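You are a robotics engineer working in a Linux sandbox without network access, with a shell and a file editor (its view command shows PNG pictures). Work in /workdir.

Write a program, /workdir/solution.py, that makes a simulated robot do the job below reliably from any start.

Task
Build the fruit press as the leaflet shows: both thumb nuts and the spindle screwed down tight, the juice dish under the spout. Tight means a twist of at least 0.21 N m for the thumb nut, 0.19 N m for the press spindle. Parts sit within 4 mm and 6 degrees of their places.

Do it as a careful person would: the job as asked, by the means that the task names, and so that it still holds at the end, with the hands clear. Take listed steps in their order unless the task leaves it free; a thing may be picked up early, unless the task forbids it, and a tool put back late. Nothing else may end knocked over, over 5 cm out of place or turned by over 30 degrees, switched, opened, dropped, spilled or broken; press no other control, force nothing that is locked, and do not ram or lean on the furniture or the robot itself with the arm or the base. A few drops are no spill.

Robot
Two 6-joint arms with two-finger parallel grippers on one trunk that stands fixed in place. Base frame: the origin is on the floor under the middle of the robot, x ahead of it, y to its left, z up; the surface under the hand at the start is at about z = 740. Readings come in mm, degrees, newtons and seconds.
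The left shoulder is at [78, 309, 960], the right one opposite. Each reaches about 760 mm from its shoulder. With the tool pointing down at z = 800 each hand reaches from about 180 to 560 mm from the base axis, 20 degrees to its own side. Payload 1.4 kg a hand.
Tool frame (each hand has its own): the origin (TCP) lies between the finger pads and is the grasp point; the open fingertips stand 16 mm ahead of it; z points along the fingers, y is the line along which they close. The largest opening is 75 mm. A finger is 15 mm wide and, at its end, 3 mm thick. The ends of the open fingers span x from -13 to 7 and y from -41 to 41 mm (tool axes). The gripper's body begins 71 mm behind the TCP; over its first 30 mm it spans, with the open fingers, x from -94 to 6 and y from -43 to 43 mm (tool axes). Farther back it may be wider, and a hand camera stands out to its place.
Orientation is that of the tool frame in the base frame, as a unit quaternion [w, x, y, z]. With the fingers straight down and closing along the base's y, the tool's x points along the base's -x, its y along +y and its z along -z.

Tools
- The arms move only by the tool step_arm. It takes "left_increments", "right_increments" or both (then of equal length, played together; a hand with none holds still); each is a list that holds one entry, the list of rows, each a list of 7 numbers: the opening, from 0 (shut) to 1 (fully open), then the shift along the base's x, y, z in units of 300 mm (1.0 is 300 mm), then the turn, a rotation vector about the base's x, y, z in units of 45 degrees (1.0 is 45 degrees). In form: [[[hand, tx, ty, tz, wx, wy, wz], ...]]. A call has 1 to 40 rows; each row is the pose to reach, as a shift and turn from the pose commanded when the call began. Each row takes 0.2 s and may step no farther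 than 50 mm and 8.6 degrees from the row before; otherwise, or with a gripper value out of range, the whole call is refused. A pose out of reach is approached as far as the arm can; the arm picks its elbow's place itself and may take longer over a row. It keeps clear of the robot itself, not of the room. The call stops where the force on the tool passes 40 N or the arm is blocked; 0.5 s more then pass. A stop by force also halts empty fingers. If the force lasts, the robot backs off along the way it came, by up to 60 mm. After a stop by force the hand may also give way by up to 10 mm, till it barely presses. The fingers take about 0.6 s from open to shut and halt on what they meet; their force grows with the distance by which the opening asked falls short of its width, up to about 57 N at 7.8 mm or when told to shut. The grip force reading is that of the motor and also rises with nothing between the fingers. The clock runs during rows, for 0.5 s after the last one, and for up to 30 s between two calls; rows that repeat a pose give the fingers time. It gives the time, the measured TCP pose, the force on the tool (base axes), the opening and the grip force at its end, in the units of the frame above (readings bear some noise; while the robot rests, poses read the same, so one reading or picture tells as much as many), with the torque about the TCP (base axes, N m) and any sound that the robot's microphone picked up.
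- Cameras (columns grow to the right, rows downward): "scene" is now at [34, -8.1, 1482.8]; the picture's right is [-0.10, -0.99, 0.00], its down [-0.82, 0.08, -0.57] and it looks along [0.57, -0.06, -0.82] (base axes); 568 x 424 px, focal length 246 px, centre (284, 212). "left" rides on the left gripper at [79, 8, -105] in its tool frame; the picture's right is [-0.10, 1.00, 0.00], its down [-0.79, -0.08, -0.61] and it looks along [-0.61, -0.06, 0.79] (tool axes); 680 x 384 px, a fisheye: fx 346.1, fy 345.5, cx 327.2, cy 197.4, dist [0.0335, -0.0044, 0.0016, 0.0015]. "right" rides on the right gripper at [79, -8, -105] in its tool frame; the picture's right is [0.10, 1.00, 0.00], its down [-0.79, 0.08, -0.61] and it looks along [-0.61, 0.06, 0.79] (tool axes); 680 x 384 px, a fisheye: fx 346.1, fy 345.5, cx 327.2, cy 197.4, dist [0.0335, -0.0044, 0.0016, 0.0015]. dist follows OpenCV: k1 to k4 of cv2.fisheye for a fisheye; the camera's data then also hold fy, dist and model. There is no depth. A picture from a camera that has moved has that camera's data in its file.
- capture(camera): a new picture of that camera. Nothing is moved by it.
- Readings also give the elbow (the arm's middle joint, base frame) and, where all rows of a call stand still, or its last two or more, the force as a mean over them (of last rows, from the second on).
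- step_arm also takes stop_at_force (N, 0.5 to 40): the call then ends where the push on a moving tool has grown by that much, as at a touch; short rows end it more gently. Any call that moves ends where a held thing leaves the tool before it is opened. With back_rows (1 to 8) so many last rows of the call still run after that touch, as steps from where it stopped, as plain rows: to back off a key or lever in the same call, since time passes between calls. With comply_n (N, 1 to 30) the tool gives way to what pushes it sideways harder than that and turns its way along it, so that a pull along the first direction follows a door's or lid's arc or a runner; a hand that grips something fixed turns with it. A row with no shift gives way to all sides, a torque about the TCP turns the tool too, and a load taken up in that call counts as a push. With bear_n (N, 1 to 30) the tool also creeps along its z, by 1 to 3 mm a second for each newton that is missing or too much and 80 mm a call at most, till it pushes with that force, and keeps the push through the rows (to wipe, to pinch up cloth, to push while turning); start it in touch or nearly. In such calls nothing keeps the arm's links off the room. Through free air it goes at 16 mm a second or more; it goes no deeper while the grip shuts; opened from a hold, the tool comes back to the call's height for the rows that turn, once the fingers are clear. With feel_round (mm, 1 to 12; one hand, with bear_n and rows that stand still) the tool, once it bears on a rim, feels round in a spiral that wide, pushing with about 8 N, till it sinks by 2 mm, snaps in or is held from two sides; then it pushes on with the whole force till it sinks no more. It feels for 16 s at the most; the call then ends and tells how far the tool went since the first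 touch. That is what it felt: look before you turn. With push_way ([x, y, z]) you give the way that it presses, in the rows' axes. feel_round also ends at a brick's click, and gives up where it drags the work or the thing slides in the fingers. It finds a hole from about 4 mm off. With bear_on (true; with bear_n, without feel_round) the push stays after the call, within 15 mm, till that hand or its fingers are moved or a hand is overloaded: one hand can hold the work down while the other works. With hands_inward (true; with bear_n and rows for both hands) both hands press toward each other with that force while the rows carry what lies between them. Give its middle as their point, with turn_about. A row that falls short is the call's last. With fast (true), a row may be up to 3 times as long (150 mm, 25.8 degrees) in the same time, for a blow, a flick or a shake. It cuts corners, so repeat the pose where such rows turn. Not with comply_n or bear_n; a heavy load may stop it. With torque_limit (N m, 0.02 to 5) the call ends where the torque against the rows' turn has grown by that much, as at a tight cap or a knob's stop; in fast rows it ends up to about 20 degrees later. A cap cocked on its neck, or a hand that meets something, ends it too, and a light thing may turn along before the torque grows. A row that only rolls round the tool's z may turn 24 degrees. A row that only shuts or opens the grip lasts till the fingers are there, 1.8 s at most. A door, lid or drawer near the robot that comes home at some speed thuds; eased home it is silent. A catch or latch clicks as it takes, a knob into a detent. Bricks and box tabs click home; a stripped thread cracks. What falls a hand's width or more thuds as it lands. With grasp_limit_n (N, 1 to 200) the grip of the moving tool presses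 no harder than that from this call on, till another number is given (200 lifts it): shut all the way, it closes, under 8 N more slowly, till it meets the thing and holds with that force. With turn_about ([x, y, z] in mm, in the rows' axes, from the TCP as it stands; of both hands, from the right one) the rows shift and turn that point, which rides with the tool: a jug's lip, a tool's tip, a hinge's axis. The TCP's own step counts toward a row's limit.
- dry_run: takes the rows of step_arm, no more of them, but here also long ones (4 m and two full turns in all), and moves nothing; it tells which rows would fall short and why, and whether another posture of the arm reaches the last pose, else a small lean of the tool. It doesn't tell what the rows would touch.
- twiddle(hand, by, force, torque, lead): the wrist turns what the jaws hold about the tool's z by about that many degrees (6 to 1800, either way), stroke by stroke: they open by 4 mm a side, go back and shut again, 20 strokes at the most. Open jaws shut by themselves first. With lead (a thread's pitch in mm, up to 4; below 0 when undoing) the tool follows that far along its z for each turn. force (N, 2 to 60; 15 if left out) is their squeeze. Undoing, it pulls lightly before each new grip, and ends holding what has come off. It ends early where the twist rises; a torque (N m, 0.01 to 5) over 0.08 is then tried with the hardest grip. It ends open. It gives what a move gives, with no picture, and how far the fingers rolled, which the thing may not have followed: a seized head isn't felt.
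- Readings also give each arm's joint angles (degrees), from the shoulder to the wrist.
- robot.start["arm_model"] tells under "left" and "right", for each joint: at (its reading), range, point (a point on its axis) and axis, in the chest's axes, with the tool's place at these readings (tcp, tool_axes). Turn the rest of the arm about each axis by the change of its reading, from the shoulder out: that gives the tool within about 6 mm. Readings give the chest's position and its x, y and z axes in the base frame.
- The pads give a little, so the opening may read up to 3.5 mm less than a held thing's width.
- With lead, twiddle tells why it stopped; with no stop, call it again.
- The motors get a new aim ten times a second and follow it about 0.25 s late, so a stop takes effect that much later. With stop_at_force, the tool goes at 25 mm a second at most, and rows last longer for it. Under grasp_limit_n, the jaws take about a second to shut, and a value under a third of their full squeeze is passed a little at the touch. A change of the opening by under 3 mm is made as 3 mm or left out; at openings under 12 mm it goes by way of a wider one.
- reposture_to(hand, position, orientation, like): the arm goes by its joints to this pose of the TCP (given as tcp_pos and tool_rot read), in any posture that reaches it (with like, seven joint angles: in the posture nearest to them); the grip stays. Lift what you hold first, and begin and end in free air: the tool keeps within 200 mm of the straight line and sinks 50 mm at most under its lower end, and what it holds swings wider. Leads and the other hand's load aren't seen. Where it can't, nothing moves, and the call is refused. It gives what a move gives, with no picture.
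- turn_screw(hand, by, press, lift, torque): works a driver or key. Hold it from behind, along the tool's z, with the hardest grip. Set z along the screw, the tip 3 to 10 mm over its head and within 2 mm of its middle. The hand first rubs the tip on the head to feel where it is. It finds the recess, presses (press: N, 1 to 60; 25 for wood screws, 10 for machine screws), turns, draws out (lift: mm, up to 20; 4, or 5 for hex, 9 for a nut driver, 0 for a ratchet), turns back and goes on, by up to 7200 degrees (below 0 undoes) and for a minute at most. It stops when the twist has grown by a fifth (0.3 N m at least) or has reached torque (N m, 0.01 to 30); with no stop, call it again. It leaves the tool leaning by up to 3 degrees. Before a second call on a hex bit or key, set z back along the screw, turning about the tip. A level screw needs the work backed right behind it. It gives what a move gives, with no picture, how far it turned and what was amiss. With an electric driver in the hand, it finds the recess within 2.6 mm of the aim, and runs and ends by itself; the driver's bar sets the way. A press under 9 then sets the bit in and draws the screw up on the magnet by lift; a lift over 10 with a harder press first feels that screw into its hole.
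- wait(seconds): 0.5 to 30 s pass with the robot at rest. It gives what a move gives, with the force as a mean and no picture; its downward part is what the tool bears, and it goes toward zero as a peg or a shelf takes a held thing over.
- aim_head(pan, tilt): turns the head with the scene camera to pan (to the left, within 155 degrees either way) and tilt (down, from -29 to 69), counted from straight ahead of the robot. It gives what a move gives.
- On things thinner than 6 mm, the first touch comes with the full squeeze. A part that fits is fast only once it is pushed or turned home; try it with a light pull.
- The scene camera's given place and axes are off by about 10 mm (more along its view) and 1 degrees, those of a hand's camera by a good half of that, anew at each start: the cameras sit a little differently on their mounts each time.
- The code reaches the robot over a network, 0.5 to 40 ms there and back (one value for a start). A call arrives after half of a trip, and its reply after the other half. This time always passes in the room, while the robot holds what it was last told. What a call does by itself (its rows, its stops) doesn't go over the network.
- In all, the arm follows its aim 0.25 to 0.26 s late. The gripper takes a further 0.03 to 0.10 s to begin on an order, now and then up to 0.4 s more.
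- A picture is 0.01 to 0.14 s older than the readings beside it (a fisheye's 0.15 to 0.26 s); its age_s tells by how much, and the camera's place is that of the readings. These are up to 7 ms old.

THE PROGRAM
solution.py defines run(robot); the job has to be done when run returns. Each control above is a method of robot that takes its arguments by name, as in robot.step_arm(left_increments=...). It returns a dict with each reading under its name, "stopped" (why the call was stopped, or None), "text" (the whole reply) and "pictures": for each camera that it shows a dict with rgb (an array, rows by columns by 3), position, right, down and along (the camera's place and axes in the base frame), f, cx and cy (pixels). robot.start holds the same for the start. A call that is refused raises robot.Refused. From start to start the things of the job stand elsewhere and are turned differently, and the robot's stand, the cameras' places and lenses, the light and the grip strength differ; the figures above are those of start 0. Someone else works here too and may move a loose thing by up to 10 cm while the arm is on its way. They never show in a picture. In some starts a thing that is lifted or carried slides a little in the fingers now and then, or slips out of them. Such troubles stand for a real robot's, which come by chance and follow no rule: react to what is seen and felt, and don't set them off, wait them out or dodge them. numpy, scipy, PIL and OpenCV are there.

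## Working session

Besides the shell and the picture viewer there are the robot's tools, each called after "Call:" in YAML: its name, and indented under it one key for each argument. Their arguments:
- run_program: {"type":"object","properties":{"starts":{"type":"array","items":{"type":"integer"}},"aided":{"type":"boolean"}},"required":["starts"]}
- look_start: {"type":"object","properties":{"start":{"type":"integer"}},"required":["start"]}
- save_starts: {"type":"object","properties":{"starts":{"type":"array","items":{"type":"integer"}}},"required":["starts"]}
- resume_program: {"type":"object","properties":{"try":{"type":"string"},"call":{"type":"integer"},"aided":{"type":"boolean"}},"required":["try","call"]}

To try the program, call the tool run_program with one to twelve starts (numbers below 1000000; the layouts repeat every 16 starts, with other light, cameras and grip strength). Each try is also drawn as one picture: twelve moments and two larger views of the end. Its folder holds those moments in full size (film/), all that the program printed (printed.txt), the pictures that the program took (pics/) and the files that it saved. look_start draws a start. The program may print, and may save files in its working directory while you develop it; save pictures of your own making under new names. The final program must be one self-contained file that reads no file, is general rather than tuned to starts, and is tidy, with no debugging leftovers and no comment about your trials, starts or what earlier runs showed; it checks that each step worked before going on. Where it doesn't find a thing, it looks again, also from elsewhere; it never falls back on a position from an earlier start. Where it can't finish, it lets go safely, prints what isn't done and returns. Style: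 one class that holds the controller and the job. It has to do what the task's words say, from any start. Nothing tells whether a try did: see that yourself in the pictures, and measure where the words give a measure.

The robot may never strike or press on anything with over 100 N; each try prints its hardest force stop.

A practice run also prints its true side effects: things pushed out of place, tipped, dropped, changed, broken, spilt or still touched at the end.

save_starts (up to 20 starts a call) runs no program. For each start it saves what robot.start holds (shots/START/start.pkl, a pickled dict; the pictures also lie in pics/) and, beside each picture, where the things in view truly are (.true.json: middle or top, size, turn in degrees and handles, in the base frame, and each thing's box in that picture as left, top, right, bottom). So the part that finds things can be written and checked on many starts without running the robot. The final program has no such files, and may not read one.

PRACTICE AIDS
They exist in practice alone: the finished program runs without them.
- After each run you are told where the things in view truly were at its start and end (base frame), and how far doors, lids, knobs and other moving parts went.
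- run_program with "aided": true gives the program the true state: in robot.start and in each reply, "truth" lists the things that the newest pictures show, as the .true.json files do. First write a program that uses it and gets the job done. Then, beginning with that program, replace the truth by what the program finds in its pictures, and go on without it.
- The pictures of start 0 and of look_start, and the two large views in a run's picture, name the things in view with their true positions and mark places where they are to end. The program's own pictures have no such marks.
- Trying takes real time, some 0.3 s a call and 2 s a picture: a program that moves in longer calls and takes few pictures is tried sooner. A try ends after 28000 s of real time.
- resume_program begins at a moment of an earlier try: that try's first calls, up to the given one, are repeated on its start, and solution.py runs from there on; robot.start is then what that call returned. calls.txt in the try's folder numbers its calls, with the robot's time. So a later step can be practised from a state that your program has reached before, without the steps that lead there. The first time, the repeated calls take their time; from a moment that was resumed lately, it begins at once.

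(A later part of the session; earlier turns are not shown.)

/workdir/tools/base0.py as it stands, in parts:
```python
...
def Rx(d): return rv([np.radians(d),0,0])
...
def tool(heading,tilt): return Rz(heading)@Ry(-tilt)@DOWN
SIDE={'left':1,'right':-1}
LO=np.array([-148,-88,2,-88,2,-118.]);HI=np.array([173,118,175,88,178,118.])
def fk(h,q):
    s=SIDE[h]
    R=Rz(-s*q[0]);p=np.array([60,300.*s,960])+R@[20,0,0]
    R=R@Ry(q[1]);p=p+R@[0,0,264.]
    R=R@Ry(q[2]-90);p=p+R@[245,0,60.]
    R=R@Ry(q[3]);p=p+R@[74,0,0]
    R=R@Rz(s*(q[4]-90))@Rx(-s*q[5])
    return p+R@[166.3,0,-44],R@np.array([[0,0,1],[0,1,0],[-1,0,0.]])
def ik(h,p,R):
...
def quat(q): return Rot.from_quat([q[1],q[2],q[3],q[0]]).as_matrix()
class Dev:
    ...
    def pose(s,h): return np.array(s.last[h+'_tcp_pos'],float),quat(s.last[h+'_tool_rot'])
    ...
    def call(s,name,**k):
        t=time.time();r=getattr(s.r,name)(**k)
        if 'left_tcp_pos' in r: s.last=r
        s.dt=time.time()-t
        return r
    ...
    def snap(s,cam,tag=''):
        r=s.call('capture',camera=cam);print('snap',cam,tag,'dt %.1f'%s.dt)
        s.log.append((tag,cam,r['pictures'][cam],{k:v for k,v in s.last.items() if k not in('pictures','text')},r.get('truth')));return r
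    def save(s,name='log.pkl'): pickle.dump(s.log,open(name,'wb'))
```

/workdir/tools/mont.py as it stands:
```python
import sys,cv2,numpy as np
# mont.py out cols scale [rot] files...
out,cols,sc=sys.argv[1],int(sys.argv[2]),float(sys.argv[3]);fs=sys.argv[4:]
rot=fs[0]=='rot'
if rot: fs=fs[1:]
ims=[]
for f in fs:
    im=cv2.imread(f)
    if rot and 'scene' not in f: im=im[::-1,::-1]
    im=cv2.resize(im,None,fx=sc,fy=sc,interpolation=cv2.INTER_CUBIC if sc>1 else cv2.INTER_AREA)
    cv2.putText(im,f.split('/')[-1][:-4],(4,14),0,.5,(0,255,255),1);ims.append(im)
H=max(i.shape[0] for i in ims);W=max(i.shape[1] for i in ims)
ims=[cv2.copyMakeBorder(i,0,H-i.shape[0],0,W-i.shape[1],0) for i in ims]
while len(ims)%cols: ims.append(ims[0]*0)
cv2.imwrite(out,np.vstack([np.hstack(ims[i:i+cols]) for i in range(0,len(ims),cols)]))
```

View /workdir/view/a.png

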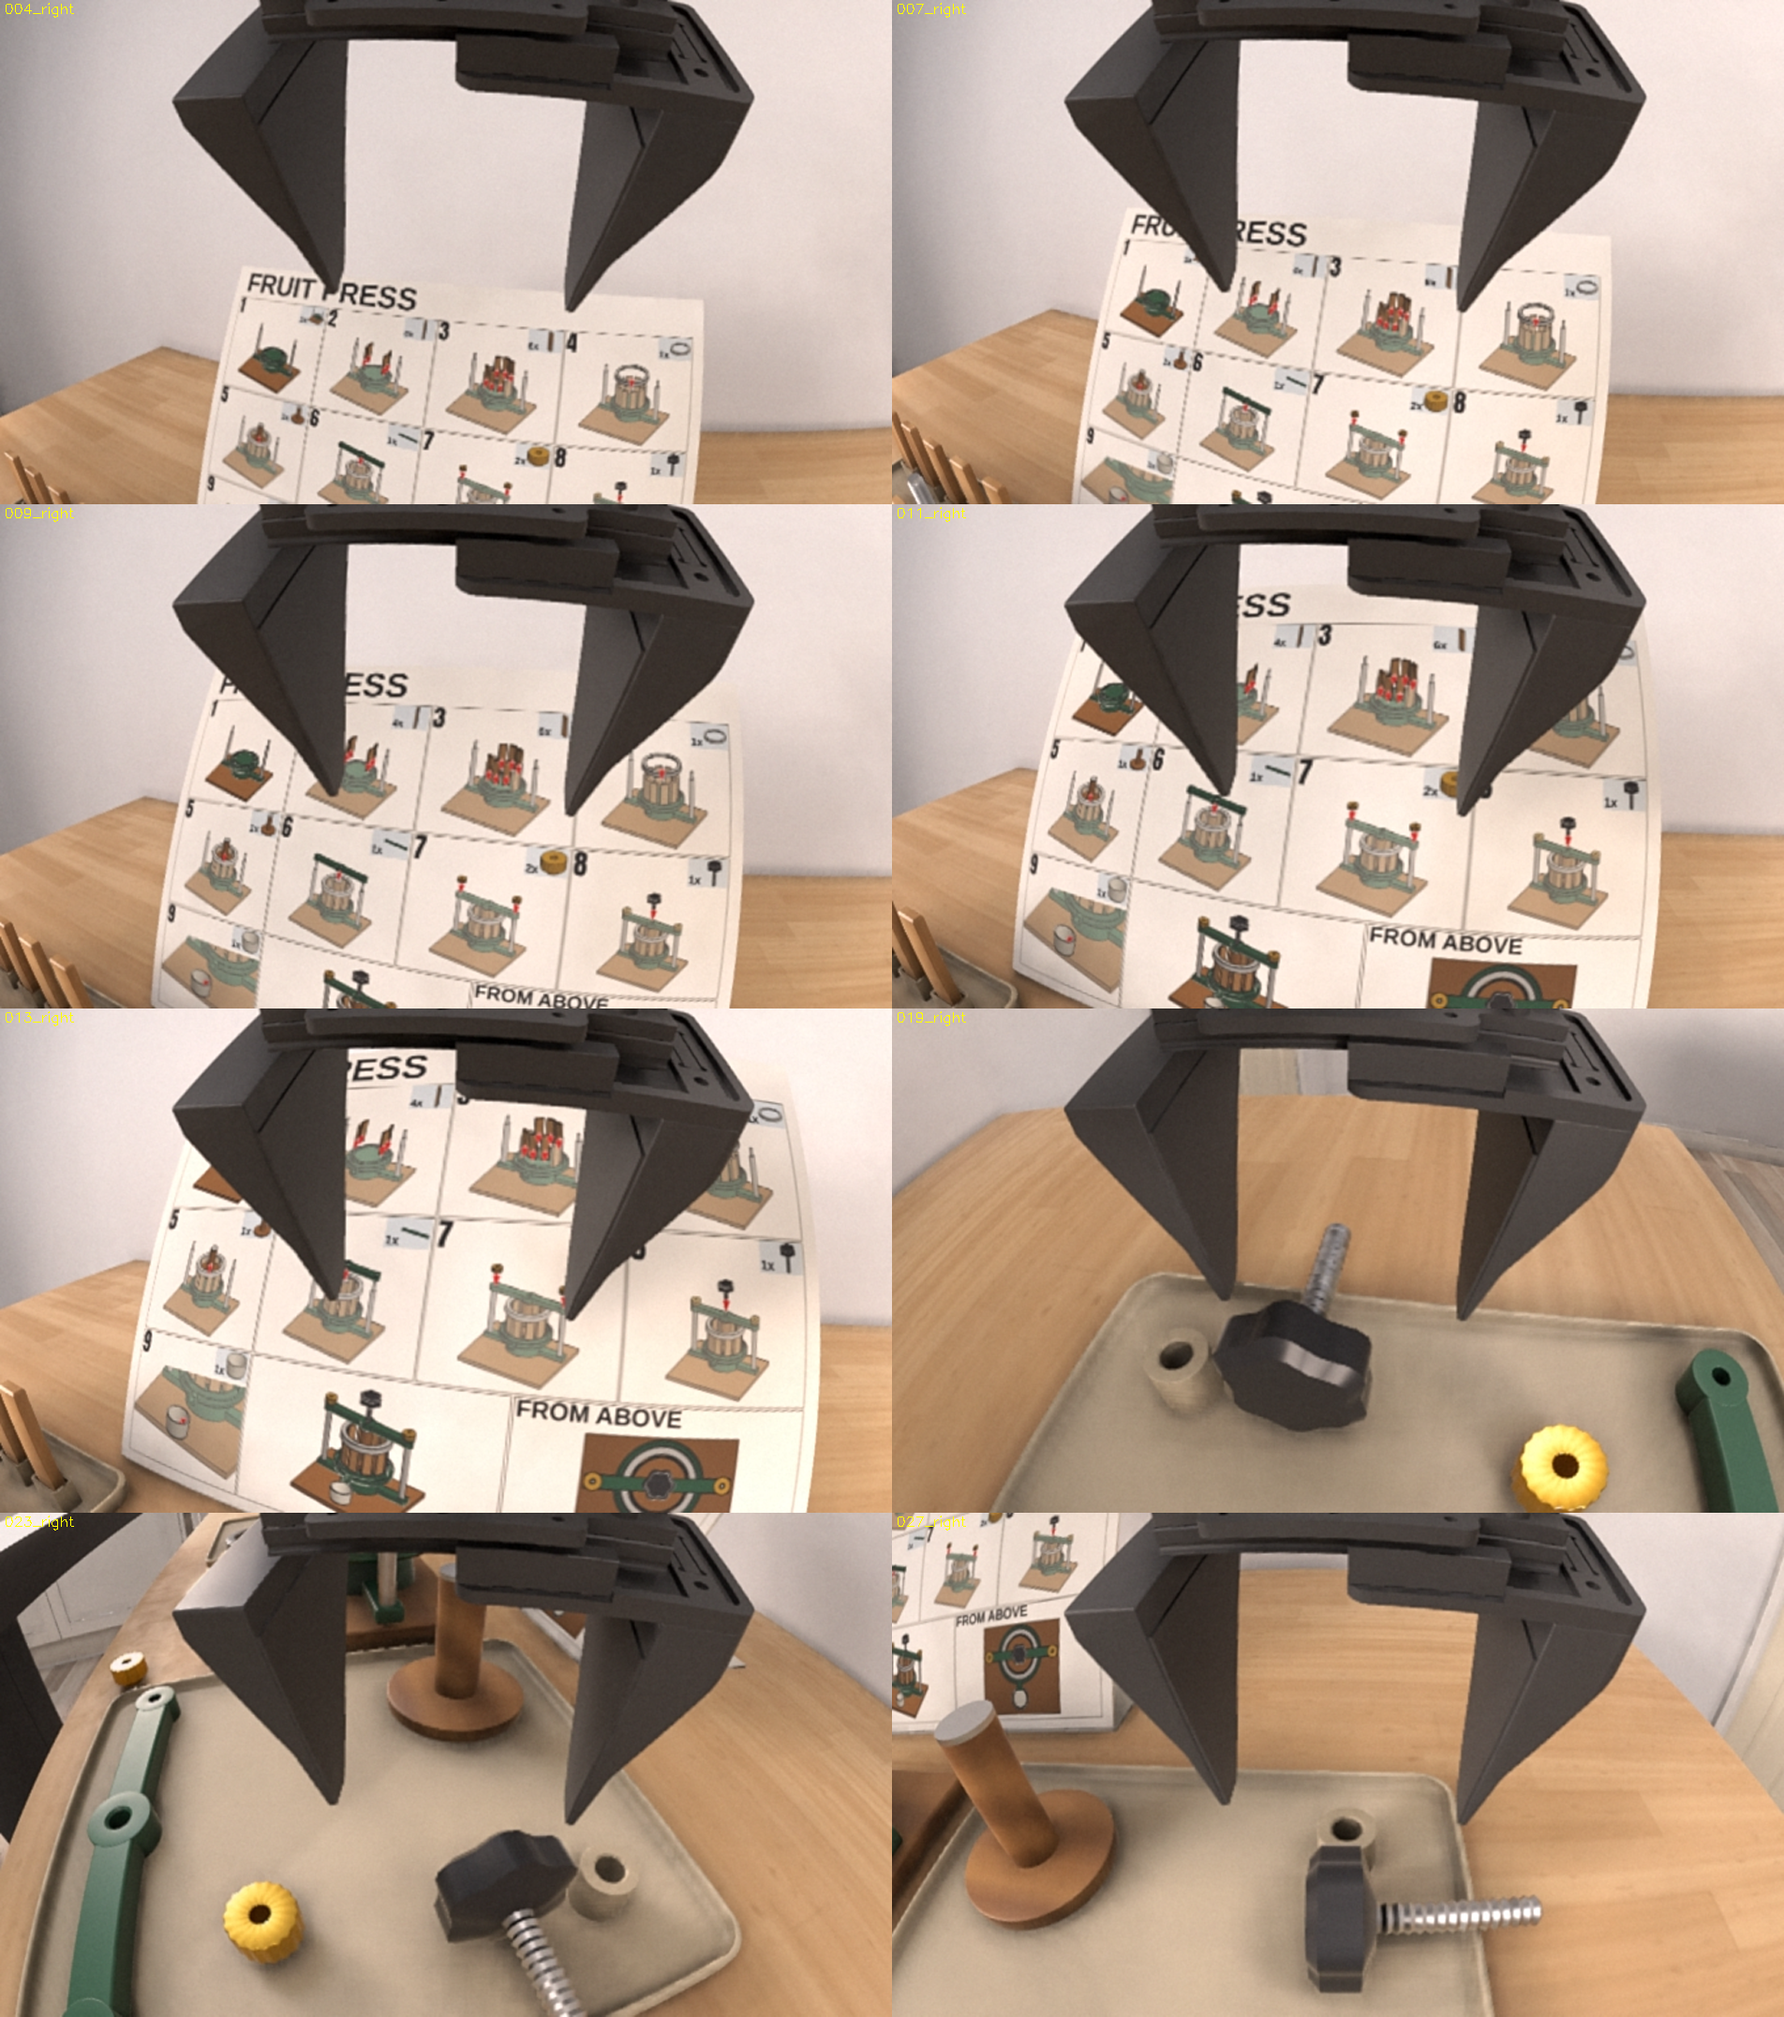

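View /workdir/view/b.png

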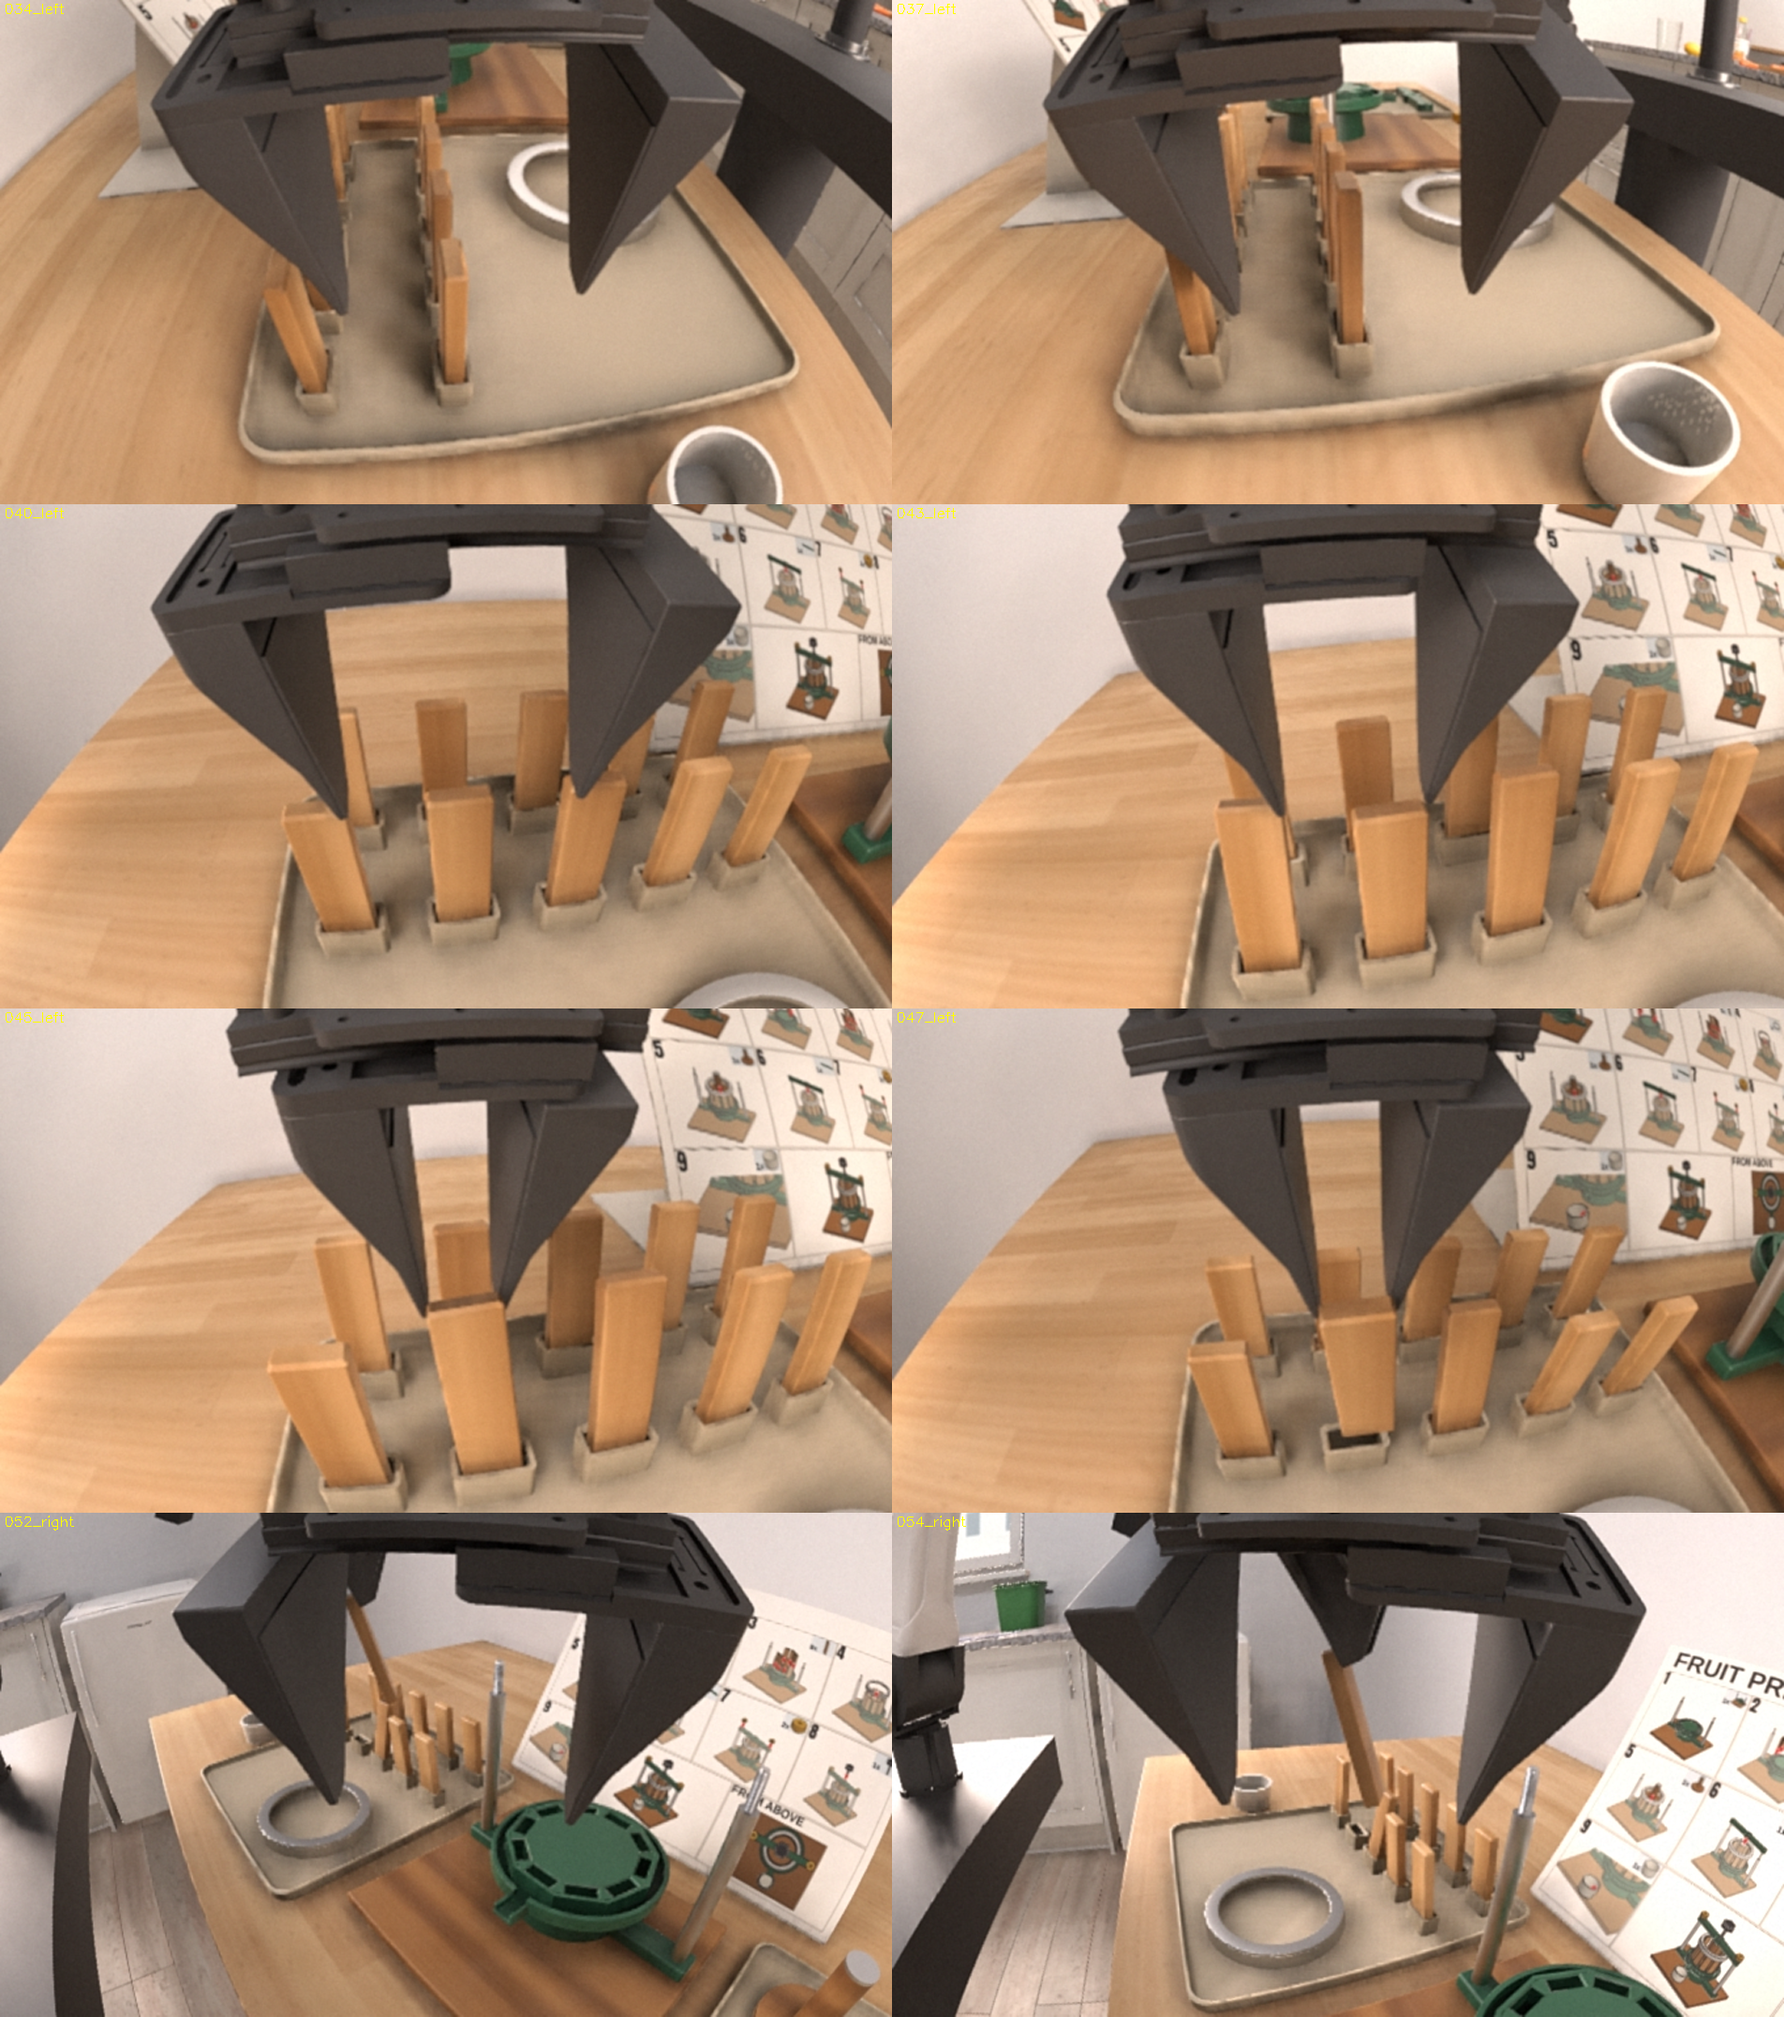

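```bash
cd /workdir
cat > tools/t.py <<'E'
exec(open('tools/base0.py').read())
for s in range(16):
  d=pickle.load(open(f'shots/{s}/start.pkl','rb'))
  for h in SIDE:
    c=d['pictures'][h];p=np.array(d[h+'_tcp_pos']);R=quat(d[h+'_tool_rot'])
    C=R.T@np.array([c['right'],c['down'],c['along']]).T
    print(s,h[0],R.T@(c['position']-p),C[:,2],C[:,0],c['f'],c['fy'],c['cx'],c['cy'],c['dist']*1000,end=' ')
    if h=='right': c=d['pictures']['scene'];print('|',c['position'],c['f'],c['cx'],c['cy'],c['rgb'].shape,end='')
    print()
E
python3 tools/t.py
```

```text
0 l [  79.      7.65 -105.23] [-0.61 -0.06  0.79] [-0.1  1.  -0. ] 346.1 345.5 327.2 197.4 [33.5 -4.4  1.6  1.5] 
0 r [  78.97   -7.74 -104.82] [-0.61  0.06  0.79] [0.1 1.  0. ] 346.1 345.5 327.2 197.4 [33.5 -4.4  1.6  1.5] | [  34.    -8.1 1482.8] 246.0 284.0 212.0 (424, 568, 3)
1 l [  78.87    7.89 -105.1 ] [-0.61 -0.06  0.79] [-0.1  1.   0. ] 346.1 345.5 327.2 197.4 [33.5 -4.4  1.6  1.5] 
1 r [  79.09   -7.74 -104.97] [-0.61  0.06  0.79] [0.1 1.  0. ] 346.1 345.5 327.2 197.4 [33.5 -4.4  1.6  1.5] | [  39.9  -13.6 1491. ] 262.6 284.0 212.0 (424, 568, 3)
2 l [  78.98    7.66 -105.33] [-0.61 -0.06  0.79] [-0.1  1.  -0. ] 346.1 345.5 327.2 197.4 [33.5 -4.4  1.6  1.5] 
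2 r [  79.21   -7.99 -104.76] [-0.61  0.06  0.79] [0.1 1.  0. ] 346.1 345.5 327.2 197.4 [33.5 -4.4  1.6  1.5] | [  37.7    2.2 1486.6] 244.2 284.0 212.0 (424, 568, 3)
3 l [  79.09    7.85 -104.57] [-0.61 -0.06  0.79] [-0.1  1.   0. ] 346.1 345.5 327.2 197.4 [33.5 -4.4  1.6  1.5] 
3 r [  79.03   -7.62 -104.87] [-0.61  0.06  0.79] [0.1 1.  0. ] 346.1 345.5 327.2 197.4 [33.5 -4.4  1.6  1.5] | [  29.6   -2.8 1477.9] 279.7 284.0 212.0 (424, 568, 3)
4 l [  78.9     7.95 -105.23] [-0.61 -0.06  0.79] [-0.1  1.  -0. ] 346.1 345.5 327.2 197.4 [33.5 -4.4  1.6  1.5] 
4 r [  79.27   -8.03 -104.81] [-0.61  0.06  0.79] [0.1 1.  0. ] 346.1 345.5 327.2 197.4 [33.5 -4.4  1.6  1.5] | [  35.7  -15.8 1486.1] 263.7 284.0 212.0 (424, 568, 3)
5 l [  79.18    7.72 -104.97] [-0.61 -0.06  0.79] [-0.1   0.99 -0.  ] 346.1 345.5 327.2 197.4 [33.5 -4.4  1.6  1.5] 
5 r [  78.8    -7.48 -103.93] [-0.61  0.06  0.79] [0.09 1.   0.  ] 346.1 345.5 327.2 197.4 [33.5 -4.4  1.6  1.5] | [  29.7  -14.  1479.3] 295.4 284.0 212.0 (424, 568, 3)
6 l [  79.1     8.01 -104.97] [-0.61 -0.06  0.79] [-0.1  1.   0. ] 346.1 345.5 327.2 197.4 [33.5 -4.4  1.6  1.5] 
6 r [  79.19   -8.18 -105.31] [-0.61  0.06  0.79] [0.1 1.  0. ] 346.1 345.5 327.2 197.4 [33.5 -4.4  1.6  1.5] | [  30.7    7.8 1479.4] 239.0 284.0 212.0 (424, 568, 3)
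7 l [  79.36    7.68 -104.76] [-0.61 -0.06  0.79] [-0.1  1.   0. ] 346.1 345.5 327.2 197.4 [33.5 -4.4  1.6  1.5] 
7 r [  79.22   -8.09 -105.14] [-0.61  0.06  0.79] [0.1 1.  0. ] 346.1 345.5 327.2 197.4 [33.5 -4.4  1.6  1.5] | [  25.1  -10.9 1474.4] 231.6 284.0 212.0 (424, 568, 3)
8 l [  79.08    7.32 -104.88] [-0.61 -0.06  0.79] [-0.1  1.  -0. ] 346.1 345.5 327.2 197.4 [33.5 -4.4  1.6  1.5] 
8 r [  79.04   -7.73 -105.2 ] [-0.61  0.06  0.79] [ 0.1  1.  -0. ] 346.1 345.5 327.2 197.4 [33.5 -4.4  1.6  1.5] | [  30.8    4.4 1479.1] 285.6 284.0 212.0 (424, 568, 3)
9 l [  79.17    8.2  -105.08] [-0.61 -0.06  0.79] [-0.1  1.   0. ] 346.1 345.5 327.2 197.4 [33.5 -4.4  1.6  1.5] 
9 r [  79.37   -7.8  -105.13] [-0.61  0.06  0.79] [0.1 1.  0. ] 346.1 345.5 327.2 197.4 [33.5 -4.4  1.6  1.5] | [  28.7    3.7 1477.1] 277.2 284.0 212.0 (424, 568, 3)
10 l [  79.1     7.75 -104.83] [-0.61 -0.06  0.79] [-0.1  1.   0. ] 346.1 345.5 327.2 197.4 [33.5 -4.4  1.6  1.5] 
10 r [  78.72   -8.01 -105.  ] [-0.61  0.06  0.79] [ 0.1  1.  -0. ] 346.1 345.5 327.2 197.4 [33.5 -4.4  1.6  1.5] | [  28.2   -8.  1476.9] 224.1 284.0 212.0 (424, 568, 3)
11 l [  78.78    7.42 -105.08] [-0.61 -0.06  0.79] [-0.1  1.  -0. ] 346.1 345.5 327.2 197.4 [33.5 -4.4  1.6  1.5] 
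11 r [  79.25   -8.03 -105.14] [-0.61  0.06  0.79] [ 0.1  1.  -0. ] 346.1 345.5 327.2 197.4 [33.5 -4.4  1.6  1.5] | [  32.7   -0.3 1480.9] 238.4 284.0 212.0 (424, 568, 3)
12 l [  79.19    7.94 -105.29] [-0.61 -0.06  0.79] [-0.1  1.   0. ] 346.1 345.5 327.2 197.4 [33.5 -4.4  1.6  1.5] 
12 r [  79.13   -7.2  -105.23] [-0.61  0.06  0.79] [0.1 1.  0. ] 346.1 345.5 327.2 197.4 [33.5 -4.4  1.6  1.5] | [  38.3   -9.1 1488. ] 234.6 284.0 212.0 (424, 568, 3)
13 l [  79.19    7.81 -104.93] [-0.61 -0.06  0.79] [-0.1  1.   0. ] 346.1 345.5 327.2 197.4 [33.5 -4.4  1.6  1.5] 
13 r [  79.52   -7.54 -104.86] [-0.61  0.06  0.79] [0.1 1.  0. ] 346.1 345.5 327.2 197.4 [33.5 -4.4  1.6  1.5] | [  28.9   -6.9 1477.4] 260.4 284.0 212.0 (424, 568, 3)
14 l [  76.99    7.49 -102.09] [-0.61 -0.06  0.79] [-0.1  1.   0. ] 346.1 345.5 327.2 197.4 [33.5 -4.4  1.6  1.5] 
14 r [  79.2    -7.78 -104.93] [-0.61  0.06  0.79] [ 0.1  1.  -0. ] 346.1 345.5 327.2 197.4 [33.5 -4.4  1.6  1.5] | [  27.2    3.2 1475.7] 273.7 284.0 212.0 (424, 568, 3)
15 l [  79.38    7.32 -105.08] [-0.61 -0.06  0.79] [-0.1  1.  -0. ] 346.1 345.5 327.2 197.4 [33.5 -4.4  1.6  1.5] 
15 r [  79.5    -7.85 -104.6 ] [-0.61  0.06  0.79] [ 0.1  1.  -0. ] 346.1 345.5 327.2 197.4 [33.5 -4.4  1.6  1.5] | [  28.5   -3.  1476.9] 219.4 284.0 212.0 (424, 568, 3)
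```

```bash
cd /workdir; cat > tools/crop.py <<'E'
import sys,cv2,numpy as np
# crop.py out scale file x0 y0 x1 y1 [file ...]   (coords in the 180deg-rotated picture), stacked vertically
out,sc=sys.argv[1],float(sys.argv[2]);a=sys.argv[3:];ims=[]
while a:
    f,(x0,y0,x1,y1)=a[0],map(int,a[1:5]);a=a[5:]
    im=cv2.imread(f)
    if 'scene' not in f: im=im[::-1,::-1]
    im=cv2.resize(im[y0:y1,x0:x1],None,fx=sc,fy=sc,interpolation=cv2.INTER_CUBIC)
    im=(255*(im/255.)**.75).astype(np.uint8);ims.append(im)
W=max(i.shape[1] for i in ims)
cv2.imwrite(out,np.vstack([cv2.copyMakeBorder(i,0,0,0,W-i.shape[1],0) for i in ims]))
E
python3 tools/crop.py view/a.png 4 runs/003_start0/pics/013_right.png 190 180 540 384 runs/003_start0/pics/016_right.png 200 120 510 280
```

```text
(no output)
```

View /workdir/view/a.png

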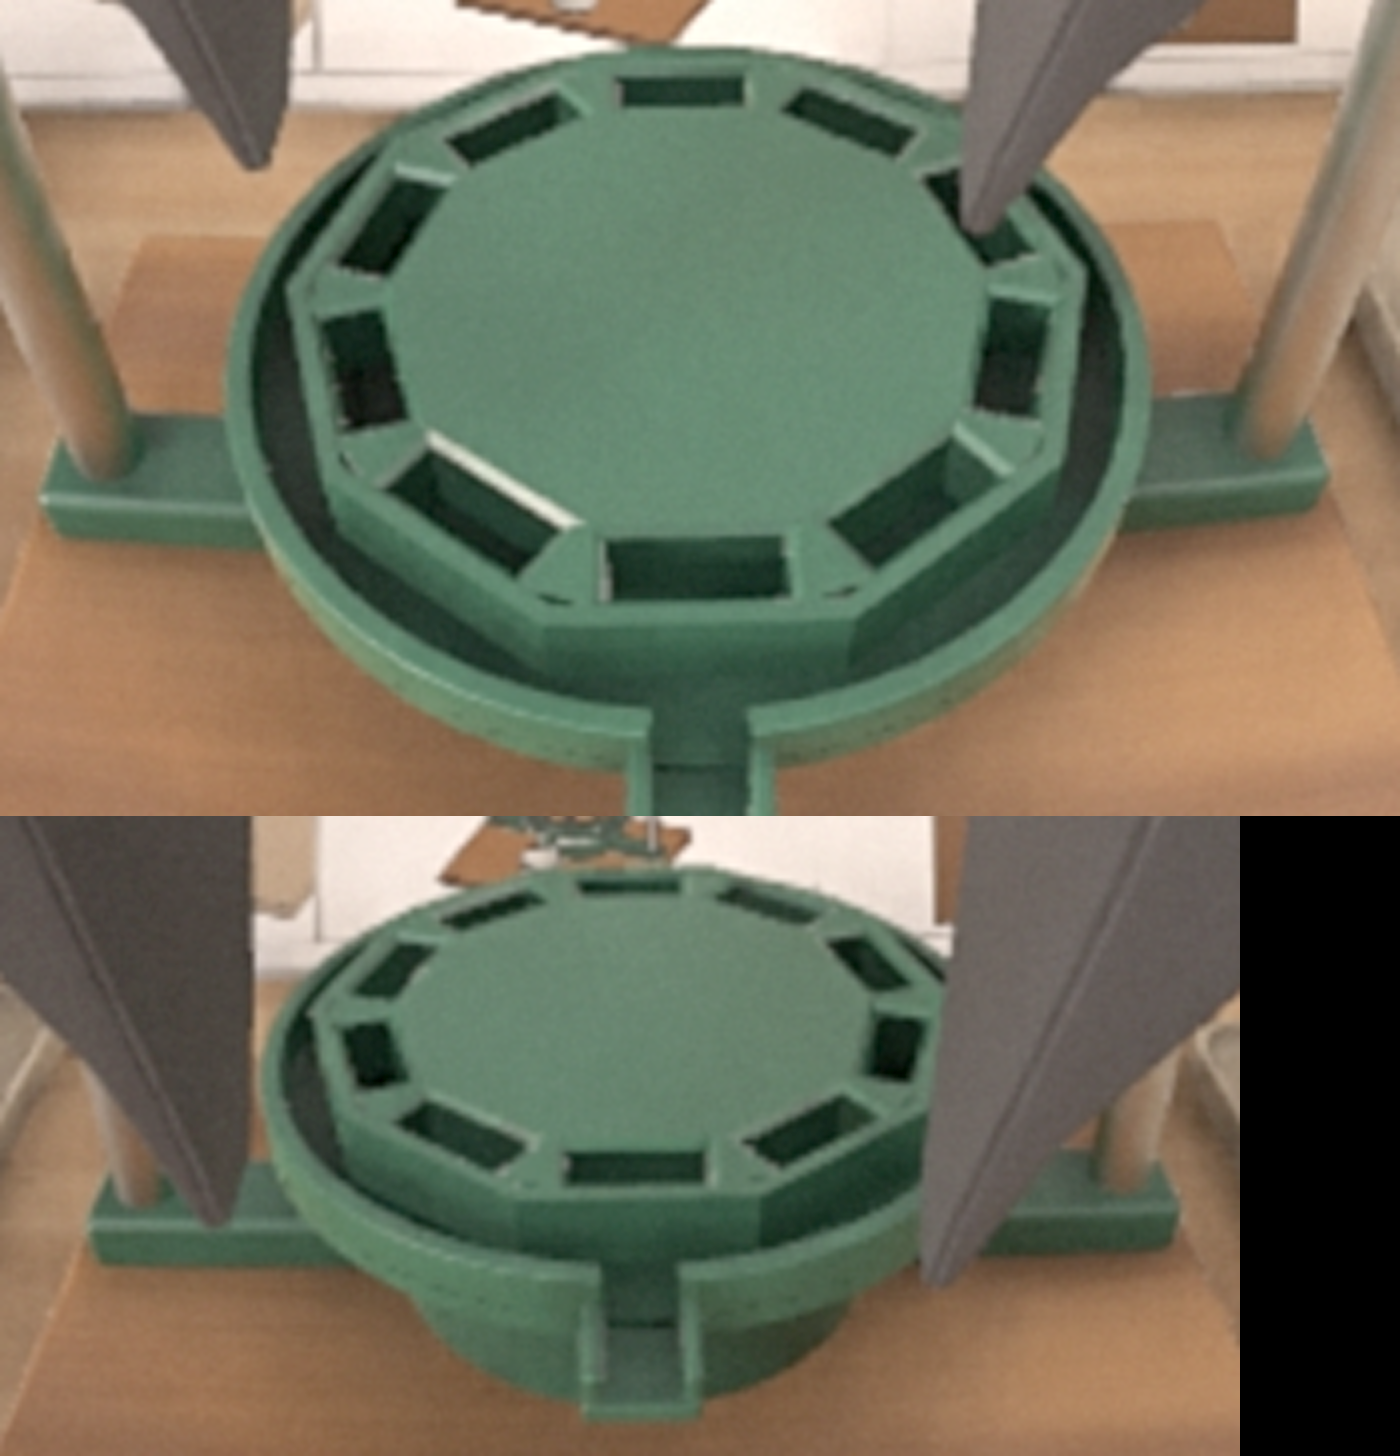

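```bash
cd /workdir; cp tools/base0.py solution.py; cat >> solution.py <<'E'
def jmove(d,h,q,cmd,n=None,hold=1):
    # joint-space move of the commanded pose
    q0=cmd[h];p0,R0=fk(h,q0)
    n=n or int(max(1,np.ceil(np.abs(q-q0).max()/3.0)))
    while True:
        P=[fk(h,q0+(q-q0)*i/n) for i in range(n+1)]
        if all(np.linalg.norm(a[0]-b[0])<45 and Rot.from_matrix(a[1]@b[1].T).magnitude()<np.radians(8) for a,b in zip(P,P[1:])):break
        n+=1
    P=P[1:]+[P[-1]]*hold
    for i in range(0,len(P),38):
        rows=[[d.op[h],*((p-p0)/300),*(np.degrees(Rot.from_matrix(R@R0.T).as_rotvec())/45)] for p,R in P[i:i+38]]
        r=d.call('step_arm',**{h+'_increments':[rows]});p0,R0=P[i:i+38][-1]
    cmd[h]=q.copy();return r
def run(robot):
    d=Dev(robot);rng=np.random.default_rng(int(robot.start['left_tcp_pos'][2]*10))
    T=[t for t in robot.start['truth'] if t['name']=='press base'][0]
    a=np.radians(T['yaw']+90);C=np.array([T['centre'][0]+45*np.cos(a),T['centre'][1]+45*np.sin(a),810])
    cmd={h:ik(h,*d.pose(h)) for h in SIDE};data=[]
    park={h:ik(h,np.array([300,430.*SIDE[h],980]),tool(0,10)) for h in SIDE}
    for h in SIDE: jmove(d,h,park[h],cmd)
    d.snap('scene','scene')
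    for h in SIDE:
        n=0
        while n<26:
            hd=rng.uniform(-100,100);t=rng.uniform(-25,35);R=tool(hd,t)@Rx(rng.uniform(-10,10))
            along=R@[-.61,0,.79];cam=C-along*rng.uniform(230,380)+rng.normal(0,25,3)
            p=cam-R@[79,0,-105]
            q=ik(h,p,R)
            if q is None or (q<LO+5).any() or (q>HI-5).any() or q[2]<15 or p[2]<965 or cam[2]<985: continue
            if min(fk(h,cmd[h]+(q-cmd[h])*u)[0][2] for u in np.linspace(0,1,10))<960: continue
            n+=1;d.op[h]=float(rng.choice([1,1,.6,.3,0]))
            r=jmove(d,h,q,cmd);d.snap(h,'press')
            data.append((h,q,ik(h,*d.pose(h)),r[h+'_contact_force'],r[h+'_ft_torque']))
        d.op[h]=1
        jmove(d,h,park[h],cmd)
    h='left';q0=ik(h,np.array([480,200.,980]),tool(-20,30));jmove(d,h,q0,cmd)
    for j in range(6):
        for x in (2,2.2,2.5,2.4,2.2,2,1.7,1.4,1,.8,0):
            q=q0.copy();q[j]+=x;r=jmove(d,h,q,cmd,hold=0)
            print(j,x,d.q(h)-q,ik(h,*d.pose(h))-q,r[h+'_contact_force'])
    pickle.dump(data,open('data.pkl','wb'));d.save()
E
```

```text
(no output)
```

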